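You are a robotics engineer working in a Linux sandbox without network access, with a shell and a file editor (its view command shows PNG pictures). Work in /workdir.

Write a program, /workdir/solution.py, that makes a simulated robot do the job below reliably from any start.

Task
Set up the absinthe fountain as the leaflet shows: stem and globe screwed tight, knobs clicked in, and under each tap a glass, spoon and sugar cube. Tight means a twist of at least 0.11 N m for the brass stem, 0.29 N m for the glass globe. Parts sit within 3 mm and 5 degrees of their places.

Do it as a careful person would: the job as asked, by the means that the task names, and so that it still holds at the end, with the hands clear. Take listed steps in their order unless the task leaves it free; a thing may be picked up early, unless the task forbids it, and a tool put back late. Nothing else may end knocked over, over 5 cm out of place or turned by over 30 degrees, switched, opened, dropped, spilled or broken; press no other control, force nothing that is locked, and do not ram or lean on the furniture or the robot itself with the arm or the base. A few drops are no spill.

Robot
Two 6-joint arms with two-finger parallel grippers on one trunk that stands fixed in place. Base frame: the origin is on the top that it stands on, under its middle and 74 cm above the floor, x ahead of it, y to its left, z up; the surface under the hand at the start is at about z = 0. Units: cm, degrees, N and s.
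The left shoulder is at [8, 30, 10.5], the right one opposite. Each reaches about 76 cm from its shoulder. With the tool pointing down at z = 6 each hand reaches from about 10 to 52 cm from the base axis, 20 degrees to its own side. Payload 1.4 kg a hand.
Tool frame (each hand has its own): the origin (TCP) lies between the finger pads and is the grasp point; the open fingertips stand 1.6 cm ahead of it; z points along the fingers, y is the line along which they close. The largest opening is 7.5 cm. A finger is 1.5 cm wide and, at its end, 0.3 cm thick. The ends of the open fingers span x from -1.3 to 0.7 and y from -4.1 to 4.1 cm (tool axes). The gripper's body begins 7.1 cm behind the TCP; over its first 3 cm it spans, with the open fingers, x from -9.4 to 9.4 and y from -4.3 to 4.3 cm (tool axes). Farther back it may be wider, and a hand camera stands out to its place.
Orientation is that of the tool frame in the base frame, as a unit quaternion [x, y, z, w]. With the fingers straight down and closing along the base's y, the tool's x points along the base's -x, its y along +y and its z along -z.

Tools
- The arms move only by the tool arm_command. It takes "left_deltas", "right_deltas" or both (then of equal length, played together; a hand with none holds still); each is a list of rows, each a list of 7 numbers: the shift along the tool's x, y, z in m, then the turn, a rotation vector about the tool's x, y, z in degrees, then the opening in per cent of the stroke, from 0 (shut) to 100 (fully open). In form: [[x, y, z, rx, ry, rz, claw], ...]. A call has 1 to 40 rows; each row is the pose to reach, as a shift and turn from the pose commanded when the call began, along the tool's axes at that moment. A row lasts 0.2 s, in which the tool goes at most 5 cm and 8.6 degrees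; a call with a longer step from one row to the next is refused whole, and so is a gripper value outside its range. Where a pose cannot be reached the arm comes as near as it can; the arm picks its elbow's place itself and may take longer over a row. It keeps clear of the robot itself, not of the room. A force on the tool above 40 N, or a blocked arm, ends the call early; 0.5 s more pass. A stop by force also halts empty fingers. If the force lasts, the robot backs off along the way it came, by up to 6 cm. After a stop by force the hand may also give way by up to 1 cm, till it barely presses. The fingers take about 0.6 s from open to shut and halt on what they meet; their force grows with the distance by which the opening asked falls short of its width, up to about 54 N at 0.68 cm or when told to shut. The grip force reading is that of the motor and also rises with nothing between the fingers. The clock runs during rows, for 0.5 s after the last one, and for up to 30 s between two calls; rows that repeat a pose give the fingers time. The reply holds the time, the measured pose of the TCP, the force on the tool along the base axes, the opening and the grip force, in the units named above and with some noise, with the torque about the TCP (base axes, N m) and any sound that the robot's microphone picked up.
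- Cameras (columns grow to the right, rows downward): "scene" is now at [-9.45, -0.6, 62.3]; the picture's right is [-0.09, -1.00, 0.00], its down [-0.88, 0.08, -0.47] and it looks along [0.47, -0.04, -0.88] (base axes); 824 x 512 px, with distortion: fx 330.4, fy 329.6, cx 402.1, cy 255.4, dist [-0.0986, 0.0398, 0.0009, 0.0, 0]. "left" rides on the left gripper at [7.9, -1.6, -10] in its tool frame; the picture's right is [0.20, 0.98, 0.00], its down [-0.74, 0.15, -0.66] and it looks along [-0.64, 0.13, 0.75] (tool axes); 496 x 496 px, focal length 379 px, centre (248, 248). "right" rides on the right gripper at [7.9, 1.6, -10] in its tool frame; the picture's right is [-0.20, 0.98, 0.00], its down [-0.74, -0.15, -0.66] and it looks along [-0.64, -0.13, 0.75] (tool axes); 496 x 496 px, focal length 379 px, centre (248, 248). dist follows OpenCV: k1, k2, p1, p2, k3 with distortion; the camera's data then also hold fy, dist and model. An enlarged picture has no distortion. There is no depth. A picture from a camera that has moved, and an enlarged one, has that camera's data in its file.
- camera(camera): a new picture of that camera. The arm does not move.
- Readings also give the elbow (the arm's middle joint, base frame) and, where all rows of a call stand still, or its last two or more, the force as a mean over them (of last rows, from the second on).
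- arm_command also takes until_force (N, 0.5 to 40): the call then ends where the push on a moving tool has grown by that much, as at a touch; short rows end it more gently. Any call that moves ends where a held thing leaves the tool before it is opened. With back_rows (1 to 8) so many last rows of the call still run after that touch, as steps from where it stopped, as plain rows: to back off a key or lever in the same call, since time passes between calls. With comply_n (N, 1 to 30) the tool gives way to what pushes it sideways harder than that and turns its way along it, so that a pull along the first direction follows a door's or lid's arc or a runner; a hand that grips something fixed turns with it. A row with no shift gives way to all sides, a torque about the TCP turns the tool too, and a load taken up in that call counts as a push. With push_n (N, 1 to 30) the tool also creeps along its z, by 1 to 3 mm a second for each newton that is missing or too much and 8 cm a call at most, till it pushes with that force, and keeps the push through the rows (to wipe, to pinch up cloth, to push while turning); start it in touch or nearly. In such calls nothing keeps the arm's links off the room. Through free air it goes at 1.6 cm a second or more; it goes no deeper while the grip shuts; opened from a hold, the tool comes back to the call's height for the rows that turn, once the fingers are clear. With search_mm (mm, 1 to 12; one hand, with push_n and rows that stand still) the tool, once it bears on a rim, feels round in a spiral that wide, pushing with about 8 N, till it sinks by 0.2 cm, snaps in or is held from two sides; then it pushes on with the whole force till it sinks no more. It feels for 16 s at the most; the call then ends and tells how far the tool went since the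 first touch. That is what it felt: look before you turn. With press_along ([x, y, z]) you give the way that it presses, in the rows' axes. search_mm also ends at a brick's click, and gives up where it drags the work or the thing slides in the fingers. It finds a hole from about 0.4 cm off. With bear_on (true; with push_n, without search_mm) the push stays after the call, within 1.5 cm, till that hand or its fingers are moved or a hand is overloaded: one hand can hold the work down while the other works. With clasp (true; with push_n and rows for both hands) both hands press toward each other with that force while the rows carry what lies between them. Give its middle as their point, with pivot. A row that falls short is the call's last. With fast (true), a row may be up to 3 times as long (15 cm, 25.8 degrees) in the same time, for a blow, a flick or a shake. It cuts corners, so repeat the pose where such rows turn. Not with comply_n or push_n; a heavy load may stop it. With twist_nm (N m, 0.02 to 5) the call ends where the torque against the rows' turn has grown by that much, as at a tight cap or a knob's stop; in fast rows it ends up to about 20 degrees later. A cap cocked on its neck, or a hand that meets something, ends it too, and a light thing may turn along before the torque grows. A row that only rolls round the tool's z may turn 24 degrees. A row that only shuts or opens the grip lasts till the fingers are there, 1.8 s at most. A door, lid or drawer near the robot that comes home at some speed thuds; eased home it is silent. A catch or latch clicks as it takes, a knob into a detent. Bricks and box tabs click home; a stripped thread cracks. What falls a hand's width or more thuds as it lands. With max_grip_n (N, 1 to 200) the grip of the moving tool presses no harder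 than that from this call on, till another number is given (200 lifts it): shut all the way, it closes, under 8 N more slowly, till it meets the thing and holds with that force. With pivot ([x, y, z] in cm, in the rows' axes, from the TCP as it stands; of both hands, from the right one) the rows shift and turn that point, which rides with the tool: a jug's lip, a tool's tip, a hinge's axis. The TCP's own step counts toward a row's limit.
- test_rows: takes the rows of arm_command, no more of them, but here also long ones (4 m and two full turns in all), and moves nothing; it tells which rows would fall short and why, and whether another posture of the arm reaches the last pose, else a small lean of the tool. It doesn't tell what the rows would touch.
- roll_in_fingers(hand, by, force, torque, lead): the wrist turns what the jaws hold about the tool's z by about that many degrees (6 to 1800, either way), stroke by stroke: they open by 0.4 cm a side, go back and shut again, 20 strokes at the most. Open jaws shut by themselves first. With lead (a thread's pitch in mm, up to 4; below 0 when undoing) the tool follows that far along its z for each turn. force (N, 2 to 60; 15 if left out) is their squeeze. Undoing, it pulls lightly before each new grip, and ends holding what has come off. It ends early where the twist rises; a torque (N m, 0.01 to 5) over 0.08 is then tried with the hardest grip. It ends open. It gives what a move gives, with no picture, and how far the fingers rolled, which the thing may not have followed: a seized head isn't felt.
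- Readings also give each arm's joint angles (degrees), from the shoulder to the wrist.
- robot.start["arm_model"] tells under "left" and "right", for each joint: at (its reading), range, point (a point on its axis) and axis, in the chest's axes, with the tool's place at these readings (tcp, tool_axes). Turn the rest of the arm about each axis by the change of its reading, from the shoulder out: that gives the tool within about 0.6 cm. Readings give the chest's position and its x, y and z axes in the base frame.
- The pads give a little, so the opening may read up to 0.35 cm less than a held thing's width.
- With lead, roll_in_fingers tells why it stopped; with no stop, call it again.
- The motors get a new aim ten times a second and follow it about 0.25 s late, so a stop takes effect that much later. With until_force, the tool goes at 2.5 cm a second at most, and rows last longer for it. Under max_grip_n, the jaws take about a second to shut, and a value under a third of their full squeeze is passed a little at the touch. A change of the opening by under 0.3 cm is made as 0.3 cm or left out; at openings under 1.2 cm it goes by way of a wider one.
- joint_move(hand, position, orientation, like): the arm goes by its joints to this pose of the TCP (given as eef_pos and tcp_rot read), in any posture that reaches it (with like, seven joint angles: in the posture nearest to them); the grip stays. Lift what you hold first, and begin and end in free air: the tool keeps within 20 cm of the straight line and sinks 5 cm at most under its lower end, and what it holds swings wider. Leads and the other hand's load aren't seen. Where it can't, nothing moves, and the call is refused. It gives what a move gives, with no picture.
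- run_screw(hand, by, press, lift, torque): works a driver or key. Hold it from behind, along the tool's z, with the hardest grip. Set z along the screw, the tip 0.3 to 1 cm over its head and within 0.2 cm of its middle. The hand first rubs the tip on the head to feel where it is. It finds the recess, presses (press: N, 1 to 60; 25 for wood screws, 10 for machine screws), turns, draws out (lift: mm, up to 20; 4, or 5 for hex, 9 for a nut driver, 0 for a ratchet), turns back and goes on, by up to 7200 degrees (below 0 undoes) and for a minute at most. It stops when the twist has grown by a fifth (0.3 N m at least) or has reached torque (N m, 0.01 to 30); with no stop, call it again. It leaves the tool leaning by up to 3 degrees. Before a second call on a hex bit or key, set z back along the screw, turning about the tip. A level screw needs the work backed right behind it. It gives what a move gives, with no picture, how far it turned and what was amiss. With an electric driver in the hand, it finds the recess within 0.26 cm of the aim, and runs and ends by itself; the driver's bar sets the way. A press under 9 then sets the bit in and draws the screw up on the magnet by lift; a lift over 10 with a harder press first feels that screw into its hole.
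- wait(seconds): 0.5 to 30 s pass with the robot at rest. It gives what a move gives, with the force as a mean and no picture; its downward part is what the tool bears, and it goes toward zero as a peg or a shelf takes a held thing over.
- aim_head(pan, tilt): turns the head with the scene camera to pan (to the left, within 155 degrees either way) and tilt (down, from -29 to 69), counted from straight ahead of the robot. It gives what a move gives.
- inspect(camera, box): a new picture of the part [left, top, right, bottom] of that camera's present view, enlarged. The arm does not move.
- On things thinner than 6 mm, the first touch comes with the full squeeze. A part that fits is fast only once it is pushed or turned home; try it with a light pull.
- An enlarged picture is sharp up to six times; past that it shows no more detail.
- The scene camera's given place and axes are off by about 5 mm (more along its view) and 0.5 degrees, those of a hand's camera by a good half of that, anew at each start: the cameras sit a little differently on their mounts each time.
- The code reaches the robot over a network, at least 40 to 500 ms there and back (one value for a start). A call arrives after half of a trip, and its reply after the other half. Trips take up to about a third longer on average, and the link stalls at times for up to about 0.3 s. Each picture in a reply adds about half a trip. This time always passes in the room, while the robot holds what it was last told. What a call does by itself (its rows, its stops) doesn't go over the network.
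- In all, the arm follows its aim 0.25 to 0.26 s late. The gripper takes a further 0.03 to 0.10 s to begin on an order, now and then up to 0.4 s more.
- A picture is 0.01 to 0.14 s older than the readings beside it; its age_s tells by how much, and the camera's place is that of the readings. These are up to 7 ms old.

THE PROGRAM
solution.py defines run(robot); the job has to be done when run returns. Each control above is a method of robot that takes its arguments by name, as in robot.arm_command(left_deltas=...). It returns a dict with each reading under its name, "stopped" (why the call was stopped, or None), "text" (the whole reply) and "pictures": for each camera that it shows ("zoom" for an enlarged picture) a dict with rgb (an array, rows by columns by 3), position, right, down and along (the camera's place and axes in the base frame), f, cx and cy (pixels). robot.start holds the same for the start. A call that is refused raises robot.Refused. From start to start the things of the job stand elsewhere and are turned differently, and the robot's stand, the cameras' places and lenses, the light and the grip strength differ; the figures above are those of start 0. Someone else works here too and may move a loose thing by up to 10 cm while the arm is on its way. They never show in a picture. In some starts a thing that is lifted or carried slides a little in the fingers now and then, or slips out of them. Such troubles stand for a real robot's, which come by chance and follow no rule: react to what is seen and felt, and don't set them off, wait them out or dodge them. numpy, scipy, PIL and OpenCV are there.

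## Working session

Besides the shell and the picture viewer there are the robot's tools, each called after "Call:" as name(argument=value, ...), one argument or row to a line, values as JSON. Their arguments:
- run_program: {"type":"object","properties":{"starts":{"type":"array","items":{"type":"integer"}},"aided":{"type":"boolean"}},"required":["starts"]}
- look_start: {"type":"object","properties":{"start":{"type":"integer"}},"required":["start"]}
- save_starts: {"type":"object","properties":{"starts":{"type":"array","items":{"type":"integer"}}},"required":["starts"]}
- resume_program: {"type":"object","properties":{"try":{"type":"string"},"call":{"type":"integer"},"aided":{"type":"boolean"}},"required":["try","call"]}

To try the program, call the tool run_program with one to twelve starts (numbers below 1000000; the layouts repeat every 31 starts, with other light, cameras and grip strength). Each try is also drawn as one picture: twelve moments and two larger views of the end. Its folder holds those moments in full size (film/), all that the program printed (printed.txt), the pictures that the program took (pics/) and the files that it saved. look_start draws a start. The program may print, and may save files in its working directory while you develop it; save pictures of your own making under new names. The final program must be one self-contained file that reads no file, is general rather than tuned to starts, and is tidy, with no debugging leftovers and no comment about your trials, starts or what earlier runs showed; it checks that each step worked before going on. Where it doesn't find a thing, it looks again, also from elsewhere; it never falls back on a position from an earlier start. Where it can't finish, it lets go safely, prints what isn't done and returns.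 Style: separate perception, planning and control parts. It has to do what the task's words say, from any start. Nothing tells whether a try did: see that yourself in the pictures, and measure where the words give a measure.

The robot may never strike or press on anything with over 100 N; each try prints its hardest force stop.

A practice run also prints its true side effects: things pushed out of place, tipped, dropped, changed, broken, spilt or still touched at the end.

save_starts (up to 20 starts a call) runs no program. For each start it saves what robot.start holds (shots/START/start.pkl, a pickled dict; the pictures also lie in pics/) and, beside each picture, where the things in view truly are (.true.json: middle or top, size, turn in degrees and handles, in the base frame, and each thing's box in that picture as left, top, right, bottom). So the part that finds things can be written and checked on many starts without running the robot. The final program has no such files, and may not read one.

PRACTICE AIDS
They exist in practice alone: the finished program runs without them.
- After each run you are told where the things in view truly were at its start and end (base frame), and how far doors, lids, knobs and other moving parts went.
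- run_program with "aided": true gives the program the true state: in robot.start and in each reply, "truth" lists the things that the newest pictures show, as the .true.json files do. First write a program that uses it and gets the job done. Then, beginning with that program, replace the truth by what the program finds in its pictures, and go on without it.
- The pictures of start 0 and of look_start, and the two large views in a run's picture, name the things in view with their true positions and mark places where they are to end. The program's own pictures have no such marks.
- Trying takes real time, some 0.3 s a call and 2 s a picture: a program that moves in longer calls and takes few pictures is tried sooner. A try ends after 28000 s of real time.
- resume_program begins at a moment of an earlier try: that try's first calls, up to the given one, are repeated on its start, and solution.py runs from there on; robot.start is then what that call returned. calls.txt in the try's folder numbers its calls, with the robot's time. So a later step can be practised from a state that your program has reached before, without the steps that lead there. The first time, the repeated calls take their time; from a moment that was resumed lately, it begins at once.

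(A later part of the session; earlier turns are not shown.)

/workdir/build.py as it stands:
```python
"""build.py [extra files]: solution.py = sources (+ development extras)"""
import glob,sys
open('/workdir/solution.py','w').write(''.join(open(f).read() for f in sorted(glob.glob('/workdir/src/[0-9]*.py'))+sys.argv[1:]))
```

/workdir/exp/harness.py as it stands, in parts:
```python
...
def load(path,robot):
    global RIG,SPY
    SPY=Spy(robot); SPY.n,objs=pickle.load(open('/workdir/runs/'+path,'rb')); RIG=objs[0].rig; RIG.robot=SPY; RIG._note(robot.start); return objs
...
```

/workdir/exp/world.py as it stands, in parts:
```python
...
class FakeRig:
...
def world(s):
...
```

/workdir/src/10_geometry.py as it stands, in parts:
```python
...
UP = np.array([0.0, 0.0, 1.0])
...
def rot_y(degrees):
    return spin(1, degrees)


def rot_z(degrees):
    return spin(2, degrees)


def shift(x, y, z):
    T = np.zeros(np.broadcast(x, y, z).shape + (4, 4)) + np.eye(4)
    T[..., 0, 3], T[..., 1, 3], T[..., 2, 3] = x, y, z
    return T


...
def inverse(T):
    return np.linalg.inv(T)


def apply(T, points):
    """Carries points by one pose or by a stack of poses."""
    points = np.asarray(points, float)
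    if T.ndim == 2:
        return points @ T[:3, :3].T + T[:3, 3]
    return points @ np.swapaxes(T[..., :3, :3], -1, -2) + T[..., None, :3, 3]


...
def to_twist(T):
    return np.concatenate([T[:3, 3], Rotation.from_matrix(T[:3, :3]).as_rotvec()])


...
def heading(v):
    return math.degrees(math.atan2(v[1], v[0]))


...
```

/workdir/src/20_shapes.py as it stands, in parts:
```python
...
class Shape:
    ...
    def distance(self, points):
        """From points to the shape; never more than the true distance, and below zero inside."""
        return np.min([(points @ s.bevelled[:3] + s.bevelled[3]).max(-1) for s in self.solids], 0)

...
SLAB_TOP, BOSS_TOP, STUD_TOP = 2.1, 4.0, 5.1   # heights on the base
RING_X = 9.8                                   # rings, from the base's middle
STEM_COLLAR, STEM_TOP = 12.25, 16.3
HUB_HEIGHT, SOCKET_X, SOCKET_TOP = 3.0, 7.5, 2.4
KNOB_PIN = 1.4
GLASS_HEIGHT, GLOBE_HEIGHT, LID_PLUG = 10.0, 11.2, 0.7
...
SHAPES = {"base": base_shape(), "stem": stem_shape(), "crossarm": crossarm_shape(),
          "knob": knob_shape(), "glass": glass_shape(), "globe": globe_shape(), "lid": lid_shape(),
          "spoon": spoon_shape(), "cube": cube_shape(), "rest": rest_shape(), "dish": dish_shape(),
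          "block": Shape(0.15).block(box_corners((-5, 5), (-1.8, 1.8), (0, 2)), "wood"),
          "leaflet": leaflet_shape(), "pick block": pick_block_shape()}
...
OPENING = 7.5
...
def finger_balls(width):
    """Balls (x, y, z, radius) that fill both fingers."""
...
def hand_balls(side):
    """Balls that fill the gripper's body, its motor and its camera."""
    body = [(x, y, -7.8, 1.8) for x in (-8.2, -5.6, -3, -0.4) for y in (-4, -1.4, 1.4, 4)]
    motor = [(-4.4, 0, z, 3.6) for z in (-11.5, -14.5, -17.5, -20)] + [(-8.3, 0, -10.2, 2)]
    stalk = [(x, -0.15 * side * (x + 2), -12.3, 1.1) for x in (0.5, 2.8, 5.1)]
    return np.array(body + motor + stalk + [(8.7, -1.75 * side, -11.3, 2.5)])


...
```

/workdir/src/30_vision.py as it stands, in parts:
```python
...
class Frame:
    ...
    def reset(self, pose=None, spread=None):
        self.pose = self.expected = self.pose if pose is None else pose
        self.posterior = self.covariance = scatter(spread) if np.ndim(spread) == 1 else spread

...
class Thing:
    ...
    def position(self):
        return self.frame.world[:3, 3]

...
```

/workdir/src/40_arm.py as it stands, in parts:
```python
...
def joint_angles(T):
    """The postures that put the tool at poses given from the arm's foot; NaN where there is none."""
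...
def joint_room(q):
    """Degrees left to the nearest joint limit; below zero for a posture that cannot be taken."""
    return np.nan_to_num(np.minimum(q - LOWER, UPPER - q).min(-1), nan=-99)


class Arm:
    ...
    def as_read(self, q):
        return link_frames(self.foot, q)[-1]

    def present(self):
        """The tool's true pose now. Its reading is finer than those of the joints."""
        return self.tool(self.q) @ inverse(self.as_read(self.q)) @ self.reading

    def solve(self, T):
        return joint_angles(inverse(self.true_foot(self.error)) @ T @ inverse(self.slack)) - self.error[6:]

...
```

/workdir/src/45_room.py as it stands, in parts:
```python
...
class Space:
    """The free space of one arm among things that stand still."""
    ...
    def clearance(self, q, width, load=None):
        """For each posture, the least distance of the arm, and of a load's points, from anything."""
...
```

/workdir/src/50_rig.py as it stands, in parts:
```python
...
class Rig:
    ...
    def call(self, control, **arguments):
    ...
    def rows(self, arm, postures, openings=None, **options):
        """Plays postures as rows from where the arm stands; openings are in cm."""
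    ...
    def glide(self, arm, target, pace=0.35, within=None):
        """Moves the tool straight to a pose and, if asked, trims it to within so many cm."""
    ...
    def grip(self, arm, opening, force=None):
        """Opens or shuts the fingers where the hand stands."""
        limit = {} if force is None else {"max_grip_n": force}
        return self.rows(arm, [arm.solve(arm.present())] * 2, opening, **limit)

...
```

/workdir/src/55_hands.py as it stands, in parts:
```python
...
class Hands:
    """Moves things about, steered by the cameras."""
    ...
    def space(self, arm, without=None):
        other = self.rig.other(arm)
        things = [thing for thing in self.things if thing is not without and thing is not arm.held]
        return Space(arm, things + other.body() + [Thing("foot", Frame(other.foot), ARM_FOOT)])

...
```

Call:
resume_program(
  try="015_start3",
  call=114,
  aided=true,
)

```text
start 3: the program ran to its end; ended at 280 s after 80 calls; force stops 0; side effects: fountain stem is still touched; picture: runs/017_start3/film.png
truly, at the start (base frame, cm): marble base middle [32.7, -6.1, 2.6], turned -89.0 degrees; brass crossarm middle [34.8, -46.6, 1.5], turned 7.0 degrees; brass lid middle [36.7, 31.8, 1.9], turned 31.0 degrees; absinthe glass middle [25.1, 15.1, 5.0], turned 17.0 degrees; slotted spoon middle [42.9, -18.2, 1.7], turned 5.0 degrees; sugar cube middle [44.8, -0.2, 1.2], turned -83.0 degrees; absinthe glass middle [25.8, 34.2, 5.0], turned 7.0 degrees; slotted spoon middle [48.7, -17.7, 1.7], turned 5.0 degrees; sugar cube middle [45.8, -4.5, 1.2], turned -73.0 degrees; brass stem middle [22.6, -20.9, 1.5], turned 87.0 degrees; green tap knob middle [15.5, -10.3, 0.9], turned -121.0 degrees; green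 tap knob middle [26.3, -35.9, 0.9], turned -55.0 degrees; glass globe middle [45.7, 15.4, 5.6], turned 15.0 degrees; small wooden block middle [40.5, -31.5, 1.0], turned 0.0 degrees; spoon rest middle [45.7, -16.6, 0.8], turned -85.0 degrees; pick block middle [33.5, 51.0, 1.3], turned 0.0 degrees
truly, at the end (base frame, cm): marble base middle [32.7, -6.2, 2.6], turned -89.0 degrees; brass lid middle [36.7, 31.8, 1.9], turned 31.0 degrees; absinthe glass middle [25.1, 15.1, 5.0], turned 17.0 degrees; sugar cube middle [44.8, -0.2, 1.2], turned -83.0 degrees; absinthe glass middle [25.8, 34.2, 5.0], turned 7.0 degrees; sugar cube middle [45.8, -4.5, 1.2], turned -73.0 degrees; brass stem middle [32.7, -6.2, 12.2], turned -173.0 degrees; green tap knob middle [15.5, -10.3, 0.9], turned -121.0 degrees; green tap knob middle [26.3, -35.9, 0.9], turned -55.0 degrees; glass globe middle [45.7, 15.4, 5.6], turned 15.0 degrees; sugar dish middle [45.3, -2.3, 0.4], turned -78.0 degrees; fountain leaflet middle [63.9, -7.4, 13.3], turned -92.0 degrees
0 turned -60 F [0.1, -2.3, -0.2] M [-0.02, 0.02, 0.01] w 2.51 [([32.7, -6.1, 12.5], -65.0, 0)] [-89.0]
1 turned -59 F [2.2, -1.7, 0.4] M [-0.02, -0.08, 0.05] w 2.44 [([32.7, -6.1, 12.4], -125.0, 0)] [-89.0]
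2 turned -59 F [0.3, -1.6, 1.0] M [0.07, -0.19, 0.03] w 2.44 [([32.7, -6.1, 12.4], 176.0, 0)] [-89.0]
3 turned -59 F [1.2, -2.5, 0.0] M [0.02, -0.13, 0.03] w 2.44 [([32.7, -6.1, 12.4], 116.0, 0)] [-89.0]
4 turned -60 F [0.2, -3.4, 0.1] M [0.18, 0.03, 0.02] w 2.44 [([32.7, -6.1, 12.4], 57.0, 0)] [-89.0]
5 turned -59 F [-0.2, -3.1, -0.2] M [0.13, -0.1, 0.06] w 2.44 [([32.7, -6.1, 12.3], -3.0, 0)] [-89.0]
6 turned -59 F [1.0, -3.8, 0.5] M [0.17, 0.0, 0.06] w 2.44 [([32.7, -6.1, 12.3], -63.0, 0)] [-89.0]
7 turned -59 F [-0.6, -2.2, 0.5] M [0.05, -0.15, 0.05] w 2.44 [([32.7, -6.1, 12.3], -123.0, 0)] [-89.0]
8 turned -59 F [1.4, -3.1, 0.0] M [0.06, 0.08, 0.04] w 2.44 [([32.7, -6.1, 12.3], 179.0, 0)] [-89.0]
9 turned -59 F [0.9, -2.4, 0.7] M [0.0, -0.3, 0.05] w 2.46 [([32.7, -6.2, 12.3], 119.0, 0)] [-89.0]
10 turned -60 F [0.6, -3.7, 0.6] M [0.14, -0.16, 0.02] w 2.44 [([32.7, -6.2, 12.2], 59.0, 0)] [-89.0]
11 turned -60 F [0.3, -2.6, 0.0] M [0.07, -0.17, 0.0] w 2.44 [([32.7, -6.2, 12.2], -1.0, 0)] [-89.0]
12 turned -59 F [2.4, -2.2, -1.0] M [0.1, -0.09, 0.08] w 2.49 [([32.7, -6.2, 12.2], -62.0, 0)] [-89.0]
13 turned -59 F [0.0, -3.9, 0.5] M [0.09, -0.15, 0.08] w 2.44 [([32.7, -6.2, 12.2], -123.0, 0)] [-89.0]
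   [127] stopped: stopped in row 12 (right hand): the torque grew by the amount asked; the commanded pose is now the measured one
14 turned -55 F [-0.2, 3.5, 1.0] M [0.05, 0.22, -0.21] w 2.44 [([32.7, -6.2, 12.2], -175.0, 0)] [-89.0]
   [132] stopped: stopped in row 3 (right hand): the torque grew by the amount asked; the commanded pose is now the measured one
15 turned -2 F [-1.0, 2.6, -0.1] M [-0.2, 0.22, -0.28] w 2.44 [([32.7, -6.2, 12.2], -173.0, 0)] [-89.0]
[{'name': 'brass stem', 'centre': [32.7, -6.2, 12.2], 'size': [3.2, 3.2, 16.3], 'yaw': -173.0, 'tilt': 0, 'foot_top_z': [4.0, 20.3]}]
```

```bash
cd /workdir; sed -n 183,186p runs/017_start3/calls.txt; cat > exp/e7.py <<'E'
def about(arm,centre,angles,drop=0,P=None):
    A=shift(*centre); P=arm.present() if P is None else P
    return list(arm.solve(np.array([shift(0,0,drop*abs(a)/360)@A@rot_z(a)@inverse(A)@P for a in angles])))
def run(robot):
    H,arm,stem,g=load('014_start3/a.pkl',robot); rig=H.rig; n=arm.name
    P=arm.present(); c=H.base.position; ax=(P[:3,:3].T@UP); piv=apply(inverse(P),[c[0],c[1],P[2,3]]).tolist()
    def step(d,k=1):
        r=rig.call('arm_command',right_deltas=[[0,0,0,*(ax*d*(i+1)/k),0] for i in range(k)]+[[0,0,0,*(ax*d),0]]*2,pivot=piv)
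        F=np.array(r[n+'_mean force']); M=r[n+'_torque'][2]+np.cross(arm.present()[:3,3]-c,F)[2]/100
        SPY.camera(camera='right'); t={t['name']:t for t in SPY.truth}
        print('%.1f'%heading((arm.present()@inverse(P))[:3,0]),F.round(0),'M %.2f'%M,'w',arm.width,[(v['yaw']) for k,v in t.items() if 'stem' in k or 'marble' in k],[l for l in r['text'].split('\n') if 'sound' in l or 'hear' in l])
    step(-36,6)
    for i in range(16): step(-3)
    print('back')
    for i in range(12): step(3)
E
python build.py exp/harness.py exp/e7.py
```

```text
183 263.2 s arm_command
184 263.3 s camera
185 268.0 s arm_command
186 269.2 s arm_command
```

Call:
resume_program(
  try="017_start3",
  call=184,
  aided=true,
)

```text
start 3: the program ran to its end; ended at 300 s after 58 calls; force stops 0; side effects: fountain stem is still touched; picture: runs/018_start3/film.png
truly, at the start (base frame, cm): marble base middle [32.7, -6.1, 2.6], turned -89.0 degrees; brass crossarm middle [34.8, -46.6, 1.5], turned 7.0 degrees; brass lid middle [36.7, 31.8, 1.9], turned 31.0 degrees; absinthe glass middle [25.1, 15.1, 5.0], turned 17.0 degrees; slotted spoon middle [42.9, -18.2, 1.7], turned 5.0 degrees; sugar cube middle [44.8, -0.2, 1.2], turned -83.0 degrees; absinthe glass middle [25.8, 34.2, 5.0], turned 7.0 degrees; slotted spoon middle [48.7, -17.7, 1.7], turned 5.0 degrees; sugar cube middle [45.8, -4.5, 1.2], turned -73.0 degrees; brass stem middle [22.6, -20.9, 1.5], turned 87.0 degrees; green tap knob middle [15.5, -10.3, 0.9], turned -121.0 degrees; green tap knob middle [26.3, -35.9, 0.9], turned -55.0 degrees; glass globe middle [45.7, 15.4, 5.6], turned 15.0 degrees; small wooden block middle [40.5, -31.5, 1.0], turned 0.0 degrees; spoon rest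 middle [45.7, -16.6, 0.8], turned -85.0 degrees; pick block middle [33.5, 51.0, 1.3], turned 0.0 degrees
truly, at the end (base frame, cm): marble base middle [31.7, -5.7, 2.6], turned -94.0 degrees; brass crossarm middle [34.8, -46.6, 1.5], turned 7.0 degrees; brass lid middle [36.7, 31.8, 1.9], turned 31.0 degrees; absinthe glass middle [25.1, 15.1, 5.0], turned 17.0 degrees; slotted spoon middle [42.9, -18.2, 1.7], turned 5.0 degrees; sugar cube middle [44.8, -0.2, 1.2], turned -83.0 degrees; absinthe glass middle [25.8, 34.2, 5.0], turned 7.0 degrees; slotted spoon middle [48.7, -17.7, 1.7], turned 5.0 degrees; sugar cube middle [45.8, -4.5, 1.2], turned -73.0 degrees; brass stem middle [31.7, -5.7, 12.2], turned -149.0 degrees; green tap knob middle [15.5, -10.3, 0.9], turned -121.0 degrees; green tap knob middle [26.3, -35.9, 0.9], turned -55.0 degrees; glass globe middle [45.7, 15.4, 5.6], turned 15.0 degrees; sugar dish middle [45.3, -2.3, 0.4], turned -78.0 degrees; spoon rest middle [45.7, -16.6, 0.8], turned -85.0 degrees; fountain leaflet middle [63.9, -7.4, 13.3], turned -92.0 degrees
-35.6 [ 2. -2. -0.] M 0.03 w 2.44 [-89.0, -158.0] []
-38.1 [ 4. -2. -0.] M 0.16 w 2.44 [-89.0, -160.0] []
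-41.5 [ 3. -3. -0.] M 0.15 w 2.44 [-89.0, -163.0] []
-44.5 [ 3. -4. -1.] M 0.19 w 2.44 [-89.0, -166.0] []
-47.4 [ 3. -4. -0.] M 0.22 w 2.44 [-89.0, -169.0] []
-50.5 [ 3. -4. -1.] M 0.23 w 2.44 [-89.0, -172.0] []
-53.4 [ 2. -4. -1.] M 0.16 w 2.44 [-89.0, -175.0] []
-56.4 [ 4. -5. -1.] M 0.28 w 2.44 [-89.0, -177.0] []
-59.1 [ 3. -5. -1.] M 0.16 w 2.44 [-90.0, -177.0] []
-61.8 [-0. -6. -0.] M 0.31 w 2.44 [-91.0, -179.0] []
-64.3 [-2. -6. -0.] M 0.35 w 2.44 [-93.0, 180.0] []
-67.4 [-3. -8.  0.] M 0.54 w 2.44 [-95.0, 178.0] []
-70.3 [-3. -7. -0.] M 0.37 w 2.46 [-95.0, 177.0] []
-73.6 [-3. -6. -1.] M 0.29 w 2.44 [-96.0, 177.0] []
-76.8 [-4. -6. -1.] M 0.33 w 2.44 [-96.0, 177.0] []
-80.2 [-4. -7. -1.] M 0.38 w 2.44 [-96.0, 177.0] []
-83.5 [-4. -7. -1.] M 0.46 w 2.44 [-97.0, 175.0] []
back
-81.7 [-4.  1. -0.] M -0.01 w 2.44 [-96.0, 177.0] []
-78.0 [-3.  2.  0.] M -0.14 w 2.44 [-95.0, -179.0] []
-74.6 [-4.  3. -0.] M -0.27 w 2.44 [-95.0, -176.0] []
-71.6 [-5.  2.  0.] M -0.04 w 2.44 [-94.0, -173.0] []
-68.3 [-4.  0. -0.] M 0.03 w 2.44 [-94.0, -170.0] []
-65.1 [-5.  0. -0.] M -0.03 w 2.44 [-94.0, -167.0] []
-61.5 [-4. -1.  0.] M 0.09 w 2.44 [-94.0, -163.0] []
-58.6 [-6.  0. -0.] M -0.06 w 2.44 [-94.0, -160.0] []
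-55.4 [-5.  1.  1.] M -0.06 w 2.44 [-94.0, -157.0] []
-52.1 [-5.  1.  0.] M -0.07 w 2.44 [-94.0, -154.0] []
-49.5 [-6. -0.  1.] M -0.06 w 2.44 [-94.0, -152.0] []
-46.3 [-6. -0.  2.] M -0.07 w 2.44 [-94.0, -149.0] []
```

```bash
cd /workdir; cat > exp/e8.py <<'E'
def extra(r): return [l for l in r['text'].split('\n') if l and not l.startswith(('left','right','chest','head','time'))]
def run(robot):
    H,arm,stem,g=load('014_start3/a.pkl',robot); rig=H.rig
    P0=shift(0,0,-.5)@arm.present()
    def st(tag,r):
        SPY.camera(camera='right'); t={t['name']:t for t in SPY.truth}
        print(tag,r['time_s'],stem.position-[32.7,-6.1,0],r['right_contact_force'],[(v['centre'],v['tilt']) for k,v in t.items() if 'stem' in k or 'marble' in k],extra(r))
    for dx,dy,mode in((0,-.08,'push'),(.1,-.08,'push'),(-.1,-.08,'push'),(0,.1,'push'),(0,-.25,'push'),(.2,-.08,'search'),(-.3,.1,'search'),(0,-.08,'search')):
        rig.glide(arm,shift(dx,dy,1)@P0); rig.glide(arm,shift(dx,dy,.1)@P0,.2,.06); st(f'{mode} {dx} {dy}',SPY.last)
        down=(arm.present()[:3,:3].T@-UP).tolist(); k={'search_mm':4} if mode=='search' else {}
        r=rig.rows(arm,[arm.solve(arm.present())]*(12 if mode=='push' else 3),push_n=4,press_along=down,**k); st('  ->',r)
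        rig.glide(arm,shift(0,0,1.5)@arm.present())
E
python build.py exp/harness.py exp/e8.py
```

```text
(no output)
```

Call:
resume_program(
  try="014_start3",
  call=56,
  aided=true,
)

```text
start 3: the program ran to its end; ended at 210 s after 73 calls; force stops 0; side effects: fountain stem is still touched; picture: runs/019_start3/film.png
truly, at the start (base frame, cm): marble base middle [32.7, -6.1, 2.6], turned -89.0 degrees; brass crossarm middle [34.8, -46.6, 1.5], turned 7.0 degrees; brass lid middle [36.7, 31.8, 1.9], turned 31.0 degrees; absinthe glass middle [25.1, 15.1, 5.0], turned 17.0 degrees; slotted spoon middle [42.9, -18.2, 1.7], turned 5.0 degrees; sugar cube middle [44.8, -0.2, 1.2], turned -83.0 degrees; absinthe glass middle [25.8, 34.2, 5.0], turned 7.0 degrees; slotted spoon middle [48.7, -17.7, 1.7], turned 5.0 degrees; sugar cube middle [45.8, -4.5, 1.2], turned -73.0 degrees; brass stem middle [22.6, -20.9, 1.5], turned 87.0 degrees; green tap knob middle [15.5, -10.3, 0.9], turned -121.0 degrees; green tap knob middle [26.3, -35.9, 0.9], turned -55.0 degrees; glass globe middle [45.7, 15.4, 5.6], turned 15.0 degrees; small wooden block middle [40.5, -31.5, 1.0], turned 0.0 degrees; spoon rest middle [45.7, -16.6, 0.8], turned -85.0 degrees; pick block middle [33.5, 51.0, 1.3], turned 0.0 degrees
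truly, at the end (base frame, cm): marble base middle [32.7, -6.2, 2.6], turned -89.0 degrees; brass crossarm middle [34.8, -46.6, 1.5], turned 7.0 degrees; brass lid middle [36.7, 31.8, 1.9], turned 31.0 degrees; absinthe glass middle [25.1, 15.1, 5.0], turned 17.0 degrees; sugar cube middle [44.8, -0.2, 1.2], turned -83.0 degrees; absinthe glass middle [25.8, 34.2, 5.0], turned 7.0 degrees; slotted spoon middle [48.7, -17.7, 1.7], turned 5.0 degrees; sugar cube middle [45.8, -4.5, 1.2], turned -73.0 degrees; brass stem middle [32.7, -5.6, 8.2], turned -114.0 degrees; green tap knob middle [15.5, -10.3, 0.9], turned -121.0 degrees; green tap knob middle [26.3, -35.9, 0.9], turned -55.0 degrees; glass globe middle [45.7, 15.4, 5.6], turned 15.0 degrees; sugar dish middle [45.3, -2.3, 0.4], turned -78.0 degrees; small wooden block middle [40.5, -31.5, 1.0], turned 0.0 degrees; fountain leaflet middle [63.9, -7.4, 13.3], turned -92.0 degrees
push 0 -0.08 84.9 [ 0.01 -0.01  5.33] [-0.7, 0.8, -1.8] [([32.7, -6.1, 2.6], 0), ([32.6, -6.0, 13.5], 0)] []
  -> 87.9 [0.85 0.71 5.06] [-1.1, -0.8, 2.8] [([32.7, -6.1, 2.6], 0), ([33.2, -5.6, 13.3], 2)] []
push 0.1 -0.08 94.2 [ 0.08 -0.05  5.33] [-0.2, 1.0, -1.4] [([32.7, -6.1, 2.6], 0), ([32.7, -6.1, 13.5], 1)] []
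  -> 97.2 [ 0.15 -0.07  4.29] [-5.4, -4.6, 1.3] [([32.7, -6.1, 2.6], 0), ([32.7, -6.1, 12.5], 0)] []
push -0.1 -0.08 106.0 [-0.16  0.03  5.23] [0.6, -0.5, -1.5] [([32.7, -6.1, 2.6], 0), ([32.5, -6.1, 13.4], 0)] []
  -> 109.0 [0.82 0.95 5.08] [-1.2, -1.9, 3.4] [([32.7, -6.1, 2.6], 0), ([33.2, -5.5, 13.3], 4)] []
push 0 0.1 114.7 [-0.    0.22  5.39] [-0.1, -0.5, -0.3] [([32.7, -6.1, 2.6], 0), ([32.6, -5.9, 13.6], 1)] []
  -> 117.7 [0.88 0.97 5.11] [-0.4, -1.9, 2.1] [([32.7, -6.1, 2.6], 0), ([33.2, -5.4, 13.3], 3)] []
push 0 -0.25 126.2 [ 0.02 -0.23  5.34] [0.4, 1.6, -1.3] [([32.7, -6.1, 2.6], 0), ([32.7, -6.3, 13.5], 0)] []
  -> 129.2 [0.09 0.02 4.31] [-2.7, -2.9, 1.9] [([32.7, -6.1, 2.6], 0), ([32.7, -6.1, 12.5], 0)] []
search 0.2 -0.08 137.8 [ 0.17 -0.06  5.22] [0.1, -0.4, -1.7] [([32.7, -6.2, 2.6], 0), ([32.8, -6.0, 13.4], 0)] []
  -> 156.8 [1.81 0.92 5.  ] [1.3, 4.3, 3.8] [([32.7, -6.2, 2.6], 0), ([33.5, -6.0, 13.3], 3)] ['the right tool went since the first touch: [0.22, -0.34, -0.12]']
search -0.3 0.1 166.6 [-0.44  0.08  5.18] [-2.0, 0.4, -2.5] [([32.7, -6.2, 2.6], 0), ([32.3, -5.8, 13.4], 14)] []
  -> 184.7 [0.64 0.54 3.98] [1.2, 2.7, 3.2] [([32.7, -6.2, 2.6], 0), ([32.5, -6.1, 12.2], 18)] ['the right tool went since the first touch: [0.21, -0.25, -0.12]']
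search 0 -0.08 193.8 [-0.01  0.07  5.3 ] [-0.2, 0.9, -1.0] [([32.7, -6.2, 2.6], 0), ([32.8, -5.7, 13.5], 28)] []
  -> 208.7 [0.51 0.58 0.4 ] [-1.5, -0.2, 2.1] [([32.7, -6.2, 2.6], 0), ([33.2, -5.1, 8.6], 50)] ['the right tool went since the first touch: [0.28, 0.51, -2.52]']
```

```bash
cd /workdir; cat > exp/e8.py <<'E'
def jac(arm,q):
    T=arm.as_read(q); J=[]
    for j in range(6):
        U=arm.as_read(q+.01*np.eye(6)[j]); J.append(np.r_[(U[:3,3]-T[:3,3])/100,to_twist(U@inverse(T))[3:]]/np.radians(.01))
    return np.array(J).T
def run(robot):
    H,arm,stem,g=load('014_start3/a.pkl',robot); rig=H.rig
    qm=lambda: joint_angles(inverse(arm.foot)@arm.reading)
    q0=qm(); cmd=[q0.copy()]; J=jac(arm,q0); print(q0,arm.q)
    def go(q):
        tw=to_twist(inverse(arm.as_read(cmd[0]))@arm.as_read(q)); cmd[0]=q
        return rig.call('arm_command',right_deltas=[[*(tw[:3]/100),*np.degrees(tw[3:]),0]]*3)
    def rd(r,tag): print(tag,'lag',cmd[0]-qm(),'tau',J.T@np.r_[r.get('right_mean force',r['right_contact_force']),r['right_torque']])
    for j,a in enumerate((.8,.8,.8,2.5,2.5,3)):
        for sg in(1,-1):
            rd(go(q0+sg*a*np.eye(6)[j]),f'{j} {sg:2d}')
            if j in(1,3): rd(rig.call('wait',seconds=3),'  3s')
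    rd(go(q0),'end ')
E
python build.py exp/harness.py exp/e8.py
```

```text
(no output)
```

Call:
resume_program(
  try="017_start3",
  call=184,
)

```text
start 3: the program ran to its end; ended at 293 s after 17 calls; force stops 0; side effects: fountain stem is still touched; picture: runs/020_start3/film.png
truly, at the start (base frame, cm): marble base middle [32.7, -6.1, 2.6], turned -89.0 degrees; brass crossarm middle [34.8, -46.6, 1.5], turned 7.0 degrees; brass lid middle [36.7, 31.8, 1.9], turned 31.0 degrees; absinthe glass middle [25.1, 15.1, 5.0], turned 17.0 degrees; slotted spoon middle [42.9, -18.2, 1.7], turned 5.0 degrees; sugar cube middle [44.8, -0.2, 1.2], turned -83.0 degrees; absinthe glass middle [25.8, 34.2, 5.0], turned 7.0 degrees; slotted spoon middle [48.7, -17.7, 1.7], turned 5.0 degrees; sugar cube middle [45.8, -4.5, 1.2], turned -73.0 degrees; brass stem middle [22.6, -20.9, 1.5], turned 87.0 degrees; green tap knob middle [15.5, -10.3, 0.9], turned -121.0 degrees; green tap knob middle [26.3, -35.9, 0.9], turned -55.0 degrees; glass globe middle [45.7, 15.4, 5.6], turned 15.0 degrees; small wooden block middle [40.5, -31.5, 1.0], turned 0.0 degrees; spoon rest middle [45.7, -16.6, 0.8], turned -85.0 degrees; pick block middle [33.5, 51.0, 1.3], turned 0.0 degrees
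truly, at the end (base frame, cm): marble base middle [32.7, -6.2, 2.6], turned -89.0 degrees; brass lid middle [36.7, 31.8, 1.9], turned 31.0 degrees; absinthe glass middle [25.1, 15.1, 5.0], turned 17.0 degrees; sugar cube middle [44.8, -0.2, 1.2], turned -83.0 degrees; absinthe glass middle [25.8, 34.2, 5.0], turned 7.0 degrees; sugar cube middle [45.8, -4.5, 1.2], turned -73.0 degrees; brass stem middle [32.7, -6.2, 12.2], turned -123.0 degrees; green tap knob middle [15.5, -10.3, 0.9], turned -121.0 degrees; green tap knob middle [26.3, -35.9, 0.9], turned -55.0 degrees; glass globe middle [45.7, 15.4, 5.6], turned 15.0 degrees; sugar dish middle [45.3, -2.3, 0.4], turned -78.0 degrees; fountain leaflet middle [63.9, -7.4, 13.3], turned -92.0 degrees
[ 37.45 -24.14 145.65  -6.73 -13.58  -3.61] [ 37.5 -24.2 145.7  -6.7 -13.5  -3.6]
0  1 lag [ 0.46 -0.06  0.15 -0.21 -0.44 -0.21] tau [-1.33 -0.61  0.31  0.03  0.39  0.06]
0 -1 lag [-0.46 -0.05  0.07 -0.11  0.13  0.09] tau [ 0.48 -0.39  0.31  0.2  -0.26  0.08]
1  1 lag [ 0.05  0.61  0.3  -0.51  0.23  0.16] tau [-0.68 -1.    0.83  0.34  0.05  0.07]
  3s lag [ 0.03  0.59  0.31 -0.5   0.21  0.16] tau [-0.63 -0.8   0.85  0.31  0.06  0.04]
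1 -1 lag [-0.14 -0.93  0.44 -0.6  -0.13  0.06] tau [-0.31  1.16  0.66 -0.16  0.16  0.01]
  3s lag [-0.14 -0.93  0.44 -0.6  -0.13  0.06] tau [-0.35  0.82  0.52 -0.1   0.14 -0.02]
2  1 lag [-0.13 -0.02  0.95 -0.39 -0.03 -0.  ] tau [-0.71 -1.18 -1.29 -0.42  0.21  0.01]
2 -1 lag [ 0.01 -0.21 -0.52 -0.35  0.1   0.06] tau [-0.17  0.29  1.72  0.58 -0.01  0.02]
3  1 lag [-0.09 -0.15  0.15  2.23  0.01  0.01] tau [-0.82 -0.89 -0.24 -0.33  0.18 -0.  ]
  3s lag [-0.2  -0.21  0.39  1.89 -0.18 -0.01] tau [-0.69 -0.67 -0.2  -0.33  0.11  0.04]
3 -1 lag [-0.1  -0.14  0.25 -2.82 -0.12  0.08] tau [-0.63 -0.48  1.01  0.56  0.07  0.09]
  3s lag [-0.12 -0.16  0.26 -2.81 -0.14  0.07] tau [-0.79 -0.52  0.57  0.27  0.17  0.05]
4  1 lag [-0.43 -0.07  0.29 -0.54  1.35 -0.37] tau [-0.32 -1.06 -0.4  -0.22 -0.09  0.07]
4 -1 lag [-0.04 -0.12  0.27 -0.4  -2.22  0.19] tau [-0.28  0.11 -0.08 -0.08  0.11  0.15]
5  1 lag [-0.17 -0.17  0.35 -0.51 -0.31  2.54] tau [-0.36 -0.67  0.26  0.02  0.26 -0.43]
5 -1 lag [-0.17 -0.17  0.4  -0.62 -0.14 -2.71] tau [-0.47  0.01  0.16  0.06 -0.04  0.56]
end  lag [-0.15 -0.16  0.36 -0.55 -0.17  0.02] tau [-0.28 -0.32  0.02  0.07  0.07  0.01]
```

```bash
cd /workdir; cat > src/47_grasps.py <<'E'


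# ------------------------------------------------------------------------------------------------
# Planning: grasps
# ------------------------------------------------------------------------------------------------

LIFT = 2.0   # a thing is lifted and lowered by this much straight up


class Grip:
    """The ways to take hold of one kind of thing: tool poses in the thing's frame.

    A spot is a point of the thing and how far ahead of the grasp point it lies. Tilts count from
    fingers that point down the thing's axis. Each row of `poses` is one grasp, repeated for all the
    turns that leave the thing looking the same. The open hand comes and goes by `back`.
    """

    def __init__(self, kind, width, force, spots, tilts, best_tilt, ways=(0,), symmetry=36, spare=0.9,
                 back=3.5):
        self.width, self.force, self.opening, self.back = width, force, min(OPENING, width + 2 * spare), back
        self.turns = rot_z(np.arange(symmetry) * 360 / symmetry)
        shut, opened = finger_balls(width), np.vstack([finger_balls(self.opening), hand_balls(1)])
        poses, costs = [], []
        for (rank, (spot, depth)), tilt, way in itertools.product(enumerate(spots), tilts, ways):
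            pose = shift(*spot) @ rot_z(way) @ rot_y(180 - tilt) @ shift(0, 0, -depth)
            gaps = [(SHAPES[kind].distance(apply(pose, b[:, :3])) - b[:, 3]).min() for b in (shut, opened)]
            if gaps[0] > -0.1 and gaps[1] > 0.2:
                poses.append(self.turns @ pose)
                costs.append(min(abs(tilt - best_tilt) / 30, 1.5) + 0.5 * rank)
        self.poses, self.costs = np.array(poses), np.array(costs)


def on_axis(*spots):
    return [((0, 0, height), depth) for height, depth in spots]


SIDEWAYS = (54, 62, 70, 78, 86, 98, 112, 126, -72, -84, -96, -110, -124)
GRIPS = {
    "stem": Grip("stem", 2.44, 50, on_axis((6.8, 0.55), (8.8, 0.55)), SIDEWAYS, 64, back=4.5),
    "glass": Grip("glass", 5.8, 18, on_axis((9.0, 0)), (-15, 0, 12, 24, 36, 48, 60, 74, 88, -88), 20, back=4.5),
    "spoon": Grip("spoon", 1.0, 25, [((0, -6.9, 0.1), 0.8)], (-36, -24, -12, 0, 12, 24, 33, 42), 10, (90, 270),
                  1, 0.8, 2.5),
    "cube": Grip("cube", 1.6, 10, on_axis((0.9, 1.0), (1.0, 1.2)), (-15, 0, 12, 24, 34, 44), 5, symmetry=4,
                 spare=0.55, back=2.5),
    "crossarm": Grip("crossarm", 3.3, 40, on_axis((1.9, 0.3), (2.5, 1.1)), (10, 24, 34, 43, 50), 35,
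                     range(0, 180, 15), 2),
    "knob": Grip("knob", 1.76, 50, on_axis((2.7, 1.05)), SIDEWAYS, 62, spare=0.7, back=3),
    "globe": Grip("globe", 5.4, 40, on_axis((10.5, 0.5)), (15, 40, 50, 60, 70, 80, 90, -90), 62, back=4.5),
    "lid": Grip("lid", 1.56, 35, on_axis((3.15, 0.95), (3.3, 1.2)), (0, 20, 40, 48, 52, 56), 50, back=2.5),
}
TWISTS = {
    "stem": Grip("stem", 2.44, 50, on_axis((6.8, 0.3), (8.8, 0.3)), (36, 44, 52, 60, 70, 80), 55, back=4),
    "globe": Grip("globe", 5.4, 40, on_axis((10.5, 0.3)), (40, 48, 56, 64, 72, 80), 60, back=4),
}


def pose_costs(space, grip, tools, lift, check=True):
    """What it costs to take or leave a thing with the tool at these poses; infinite where it can't."""
    shape, tools = tools.shape[:-2], tools.reshape(-1, 4, 4)
    costs, alive = np.zeros(len(tools)), np.arange(len(tools))
    stages = [(0, 0, grip.opening, 0.12), (0, lift, grip.width, 0.5), (grip.back, 0, grip.opening, 0.5)]
    if check:
        stages += [(grip.back / 2, 0, grip.opening, 0.2), (0, lift / 2, grip.width, 0.2)]
    for back, up, width, needed in stages:
        q = space.arm.solve(shift(0, 0, up) @ tools[alive] @ shift(0, 0, -back))
        room = joint_room(q)
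        good = (room > 2.5) & (np.abs(q[:, 4]) < 78)
        alive, q = alive[good], q[good]
        costs[alive] += (7.5 / room[good] + 3 * (q[:, 4] / 130) ** 2) / len(stages)
        if check and len(alive):
            gaps = space.clearance(q, width)
            costs[alive] += 0.3 * np.maximum(2 - gaps, 0)
            alive = alive[gaps > needed]
    result = np.full(len(tools), np.inf)
    result[alive] = costs[alive]
    return result.reshape(shape)
E
cat > exp/feas1.py <<'E'
from world import *
for k,g in GRIPS.items(): print(k,g.poses.shape,end='; ')
print()
top=BOSS_TOP+STEM_COLLAR
def goals(flip):
    g=[('stem',shift(0,0,4.35),2.3)]
    for x in(-1,1): g.append(('glass',shift(x*RING_X,0,SLAB_TOP),2))
    for x in(-1,1): g.append(('spoon',shift(x*RING_X,0,SLAB_TOP+GLASS_HEIGHT),1.5))
    for x in(-1,1): g.append(('cube',shift(x*RING_X,0,SLAB_TOP+GLASS_HEIGHT+.2),1.5))
    g.append(('crossarm',shift(0,0,top),5.3))
    for x in(-1,1): g.append(('knob',shift(x*SOCKET_X,0,top+SOCKET_TOP-KNOB_PIN),2.6))
    g.append(('globe',shift(0,0,top+3.3),2))
    g.append(('lid',shift(0,0,top+3+GLOBE_HEIGHT-LID_PLUG),2))
    return g
for s in range(16):
    rig=FakeRig(); H=Hands(rig,world(s)); done=[]; out=[]
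    for kind,P,lift in goals(0):
        ths=[t for t in H.things if t.kind==kind and t not in done]
        if not ths: out.append(kind+':?'); continue
        th=ths[0]; grip=GRIPS[kind]; txt=''
        for flip in (0,180) if kind=='spoon' else (0,):
          for arm in rig.arms:
            here=np.isfinite(pose_costs(H.space(arm,th),grip,th.pose@grip.poses,LIFT)).any(1)
            there=np.isfinite(pose_costs(H.space(arm,th),grip,H.base.pose@P@rot_z(flip)@grip.poses,lift)).any(1)
            txt+=('X' if (here&there).any() else 'b' if here.any() and there.any() else 'p' if here.any() else 'g' if there.any() else '-')
        done.append(th); th.frame.reset(H.base.pose@P)
        if kind in TWISTS:
            for arm in rig.arms:
                ok=np.isfinite(pose_costs(H.space(arm,th),TWISTS[kind],th.pose@TWISTS[kind].poses,.4))
                txt+=' %d'%(10*np.cumprod([np.roll(ok,k,1) for k in range(20)],0).sum(0).max()-10)
        out.append(f'{kind[:3]}:{txt}')
    print('%2d'%s,H.base.position[:2].round(),*out)
E
time PYTHONPATH=$PYTHONPATH:exp:. python exp/feas1.py
```

```text
stem (26, 36, 4, 4); glass (10, 36, 4, 4); spoon (15, 1, 4, 4); cube (12, 4, 4, 4); crossarm (90, 2, 4, 4); knob (13, 36, 4, 4); globe (7, 36, 4, 4); lid (12, 36, 4, 4); 
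 0 [ 24. -12.] ste:gb 140 140 gla:XX gla:XX spo:-X-X spo:-XgX cub:XX cub:XX cro:gX kno:gb kno:XX glo:XX 100 60 lid:Xg
 1 [24. -2.] ste:gX 140 140 gla:Xg gla:XX spo:gXgX spo:gXgX cub:bX cub:XX cro:gX kno:XX kno:gX glo:XX 90 90 lid:Xg
 2 [32. 12.] ste:XX 140 130 gla:XX gla:Xg spo:bpXp spo:bXXb cub:Xg cub:Xg cro:XX kno:gX kno:XX glo:Xg 90 110 lid:Xg
 3 [33. -6.] ste:XX 130 140 gla:XX gla:XX spo:gXgX spo:gX-X cub:XX cub:XX cro:gX kno:Xb kno:gX glo:XX 110 100 lid:XX
 4 [20. -8.] ste:gX 100 130 gla:XX gla:XX spo:-X-X spo:gXgp cub:XX cub:XX cro:gX kno:gX kno:gg glo:XX 80 60 lid:bX
 5 [32. 24.] ste:bX 140 70 gla:Xp gla:Xg spo:bpXp spo:bpXp cub:X- cub:Xg cro:Xp kno:gX kno:XX glo:Xg 60 80 lid:X-
 6 [30. 18.] ste:XX 140 100 gla:XX gla:Xg spo:XpXp spo:bXXb cub:X- cub:Xg cro:XX kno:gg kno:bX glo:Xg 70 110 lid:X-
 7 [ 33. -19.] ste:gX 120 140 gla:XX gla:XX spo:gXgX spo:-X-X cub:gX cub:-X cro:gX kno:gg kno:gg glo:XX 100 80 lid:pX
 8 [33. 11.] ste:bX 140 120 gla:XX gla:Xg spo:bpXp spo:bXXb cub:Xg cub:Xg cro:XX kno:Xb kno:gg glo:XX 90 110 lid:Xg
 9 [15.  2.] ste:bb 110 100 gla:XX gla:XX spo:bpXX spo:pXXX cub:XX cub:XX cro:gX kno:gX kno:gX glo:XX 70 70 lid:Xg
10 [32.  2.] ste:bb 140 140 gla:XX gla:XX spo:bXXb spo:gXgX cub:XX cub:XX cro:gX kno:gX kno:XX glo:XX 100 110 lid:Xg
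11 [ 23. -50.] ste:-X -10 140 gla:pX gla:pX spo:-X-b spo:-X-b cub:-X cub:-X cro:-X kno:-g kno:-X glo:pX -10 60 lid:pX
12 [23. -4.] ste:XX 140 140 gla:XX gla:XX spo:gXgX spo:gXgX cub:XX cub:XX cro:gX kno:gX kno:gX glo:XX 80 80 lid:XX
13 [19. 21.] ste:pX 10 100 gla:X- gla:Xg spo:ppXp spo:gpgb cub:p- cub:Xg cro:bX kno:pb kno:gg glo:pg -10 70 lid:--
14 [34.  4.] ste:XX 140 140 gla:XX gla:XX spo:bXXp spo:bXXb cub:XX cub:bX cro:XX kno:gg kno:gX glo:XX 100 100 lid:XX
15 [ 32. -10.] ste:XX 130 140 gla:XX gla:XX spo:bXXX spo:-X-X cub:XX cub:bX cro:gX kno:gX kno:gg glo:XX 110 90 lid:bX
real	0m16.887s
user	0m16.816s
sys	0m0.452s
```

```bash
cd /workdir; cat >> exp/world.py <<'E'
top=BOSS_TOP+STEM_COLLAR
def goals(flip=0):
    g=[('stem',shift(0,0,4.35),2.3)]
    for x in(-1,1): g.append(('glass',shift(x*RING_X,0,SLAB_TOP),2))
    for x in(-1,1): g.append(('spoon',shift(x*RING_X,0,SLAB_TOP+GLASS_HEIGHT)@rot_z(flip),1.5))
    for x in(-1,1): g.append(('cube',shift(x*RING_X,0,SLAB_TOP+GLASS_HEIGHT+.2),1.5))
    g.append(('crossarm',shift(0,0,top),5.3))
    for x in(-1,1): g.append(('knob',shift(x*SOCKET_X,0,top+SOCKET_TOP-KNOB_PIN),2.6))
    g.append(('globe',shift(0,0,top+3.3),2))
    g.append(('lid',shift(0,0,top+3+GLOBE_HEIGHT-LID_PLUG),2))
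    return g
def why(space,grip,tools,lift,n=3):
    arm=space.arm; rows=[]; sh=tools.shape[:2]; tools=tools.reshape(-1,4,4); st=[(0,0,grip.opening),(0,lift,grip.width),(grip.back,0,grip.opening)]
    qs=[arm.solve(shift(0,0,u)@tools@shift(0,0,-b)) for b,u,w in st]
    room=np.min([np.minimum(joint_room(q),80-np.abs(np.nan_to_num(q[:,4]))) for q in qs],0)
    ok=np.flatnonzero(room>1.6)
    if not len(ok): i=room.argmax(); print('    ',arm.name,'ik only: room %.1f'%room[i],divmod(i,sh[1]),[q[i].round() for q in qs]); return
    g=np.array([space.clearance(q[ok],s[2]) for q,s in zip(qs,st)])
    for k in np.argsort(-g.min(0))[:n]:
        i=ok[k]; j=g[:,k].argmin(); fr=[(Space(arm,[t]).clearance(qs[j][i],st[j][2])[0],t.kind) for t in space.things]; own=Space(arm,[]).clearance(qs[j][i],st[j][2])[0]
        print('    ',arm.name,divmod(int(i),sh[1]),'room %.1f'%room[i],g[:,k],qs[j][i].round(),'own %.2f'%own,[(round(a,1),b) for a,b in fr if a<own-1e-3 and a<.6])
E
cat > exp/feas2.py <<'E'
from world import *
for s,want in((13,{5:'g',9:'h',11:'g'}),(4,{9:'h'}),(6,{8:'h'}),(7,{8:'h',9:'h'}),(8,{9:'h'}),(14,{8:'h'}),(15,{9:'h'})):
    rig=FakeRig(); H=Hands(rig,world(s)); done=[]
    for i,(kind,P,lift) in enumerate(goals(180)):
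        th=[t for t in H.things if t.kind==kind and t not in done][0]; grip=GRIPS[kind]
        if i in want:
            print(s,kind,th.middle,heading(th.pose[:3,2]),(H.base.pose@P)[:3,3])
            for arm in rig.arms: why(H.space(arm,th),grip,(th.pose if want[i]=='h' else H.base.pose@P)@grip.poses,LIFT if want[i]=='h' else lift,2)
        done.append(th); th.frame.reset(H.base.pose@P)
E
time PYTHONPATH=$PYTHONPATH:exp:. python exp/feas2.py | sed 's/np.float64//g;s/np.int64//g'
```

```text
13 cube [38.7 29.5  1.2] 0.0 [19.04 30.99 12.3 ]
     left (8, 1) room 3.9 [-0.75 -0.14  0.02] [  4. -33. 122.  79.   1.   6.] own -0.75 []
     left (2, 1) room 4.6 [-0.86 -0.24 -0.07] [  4. -33. 123.  78.   1.   6.] own -0.86 []
     right ik only: room -99.0 ((0), (0)) [array([ 76.,  nan,  nan,  nan,  -3., 169.]), array([ 76.,  nan,  nan,  nan,  -3., 169.]), array([ 76.,  nan,  nan,  nan,  -3., 169.])]
13 knob [30.3 27.7  0.9] 154.0 [18.44 13.7  17.25]
     left (11, 18) room 15.3 [0.23 1.31 1.12] [-11.  22. 108.  66.  -4.  15.] own 0.23 []
     left (11, 19) room 12.0 [-0.07  0.78  0.52] [ -6.  25. 105.  69.   3.  22.] own -0.07 []
     right (11, 15) room 5.0 [-0.58  1.19  0.54] [ 59.  68.  34.  50. -20.  83.] own -0.58 []
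     right (6, 33) room 20.8 [-0.65 -0.28  0.04] [ 67.  59.  47.  43. -18. -89.] own -0.65 []
13 lid [55.6 51.7  1.9] 0.0 [18.7  21.2  29.75]
     left ik only: room -27.5 ((2), (3)) [array([-11., -23.,  71., 104.,  30.,  43.]), array([-11., -18.,  61., 110.,  30.,  43.]), array([ -3., -18.,  60., 116.,  34.,  52.])]
     right ik only: room -99.0 ((0), (0)) [array([ 75.,  nan,  nan,  nan,   0., 167.]), array([ 75.,  nan,  nan,  nan,   0., 167.]), array([ 75.,  nan,  nan,  nan,   0., 167.])]
4 knob [ 34.5 -10.2   0.9] -144.0 [17.78 -0.37 17.25]
     left (11, 19) room 23.5 [-0.07  2.05  2.76] [-44.  48.  66.  59.  18. -79.] own -0.07 []
     left (12, 19) room 17.5 [-0.1   2.02  2.43] [-40.  55.  60.  64.  32. -73.] own -0.10 []
     right (10, 19) room 19.5 [-0.15  0.41  0.24] [39. 31. 90. 62. 10.  4.] own -0.00 [((-0.2), 'glass'), ((-0.1), 'spoon')]
     right (10, 16) room 16.6 [-0.28  1.42  2.54] [ 26.  34.  88.  65. -19. -12.] own -0.28 []
6 knob [30.6 -0.9  0.9] -108.0 [30.42 25.48 17.25]
     left (3, 0) room 2.2 [0.24 1.83 2.51] [-62.  49.  63.  78. -11.  45.] own 0.24 []
     left (3, 1) room 15.4 [-0.06  1.14  1.93] [-64.  42.  76.  66. -18.  42.] own -0.06 []
     right (8, 18) room 48.4 [0.04 0.76 2.06] [ 48.  17. 110.  34.  -8. -23.] own 0.13 [((0.0), 'glass')]
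     right (8, 17) room 41.9 [-0.16  1.49  2.59] [ 43.  21. 105.  40. -18. -25.] own -0.16 []
7 knob [ 14.7 -20.3   0.9] -130.0 [ 32.6  -11.3   17.25]
     left (7, 0) room 38.0 [0.06 1.41 2.3 ] [-76.  44.  69.  46.  26.  50.] own 0.06 []
     left (6, 0) room 16.8 [0.06 0.06 0.96] [-80.  56.  46.  66.  15.  49.] own 0.14 [((0.1), 'foot')]
     right (12, 19) room 12.3 [-0.1   0.26  1.28] [ 54.  16. 127.  69.   6.   9.] own -0.10 []
     right (11, 20) room 17.4 [-0.34  0.06  1.16] [ 62.   4. 134.  63.  15.  19.] own -0.34 []
7 knob [ 21.3 -30.    0.9] 19.0 [ 32.6  -26.3   17.25]
     left (9, 15) room 25.7 [-0.63 -0.63 -0.53] [-77.  57.  52.  41.   5.  83.] own -0.59 [((-0.6), 'stem')]
     left (4, 32) room 27.9 [-0.75  0.08  0.87] [-69.  49.  73.  17.   8. -90.] own -0.75 []
     right (4, 32) room 21.8 [-0.75 -0.58  0.7 ] [ 35.   8. 135.  57.  36.  23.] own -0.75 []
     right (6, 4) room 20.4 [-0.84 -0.23  1.25] [-32.   3. 137.  58. -40. -48.] own -0.84 []
8 knob [42.3 11.5  0.9] -156.0 [32.83  3.6  17.25]
     left (11, 19) room 9.7 [-0.07  0.2   0.61] [-16.  46.  69.  71.  18. -37.] own -0.07 []
     left (11, 21) room 29.1 [-0.58 -0.45 -0.32] [-11.  38.  88.  52.  34. -30.] own -0.58 []
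     right (8, 18) room 9.9 [ 0.13  0.56 -0.01] [51. 56. 39. 66.  9. 25.] own 2.93 [((-0.0), 'crossarm'), ((0.5), 'stem')]
     right (8, 17) room 27.6 [-0.16  0.26  0.12] [47. 52. 54. 50. -1. 25.] own -0.16 []
14 knob [ 53.9 -23.2   0.9] 47.0 [33.63 11.6  17.25]
     left (5, 31) room 14.3 [-2.42 -1.79 -0.44] [-46.  70.  40.  21.  -8. -94.] own -0.91 [((-1.7), 'crossarm'), ((-2.4), 'stem')]
     left (11, 11) room 17.3 [-2.58 -1.9  -2.54] [-58.  79.  39.  -4. -33.  81.] own -2.26 [((-2.3), 'spoon'), ((-2.6), 'glass')]
     right (7, 0) room 49.8 [0.06 0.98 2.03] [  4.  35.  85.  34. -22. -38.] own 0.06 []
     right (7, 35) room 60.7 [-0.23  0.83  1.97] [  7.  30.  95.  23. -14. -40.] own -0.23 []
15 knob [ 23.5 -30.5   0.9] -157.0 [ 31.8  -17.6   17.25]
     left (5, 5) room 33.9 [-0.91 -0.83  0.18] [-80.  48.  82.   0.  -4.  84.] own -0.91 []
     left (10, 23) room 28.2 [-1.21 -0.68 -0.78] [-70.  47.  84.  -1.   2. -90.] own -0.89 [((-1.2), 'link')]
     right (10, 17) room 24.2 [-0.    1.02  1.16] [ -4.  -2. 132.  56.  -7. -28.] own -0.00 []
     right (11, 17) room 16.6 [-0.07  0.01 -0.14] [  1.  11. 118.  71.  -2. -25.] own 2.76 [((-0.1), 'glass')]
real	0m1.846s
user	0m1.902s
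sys	0m0.168s
```

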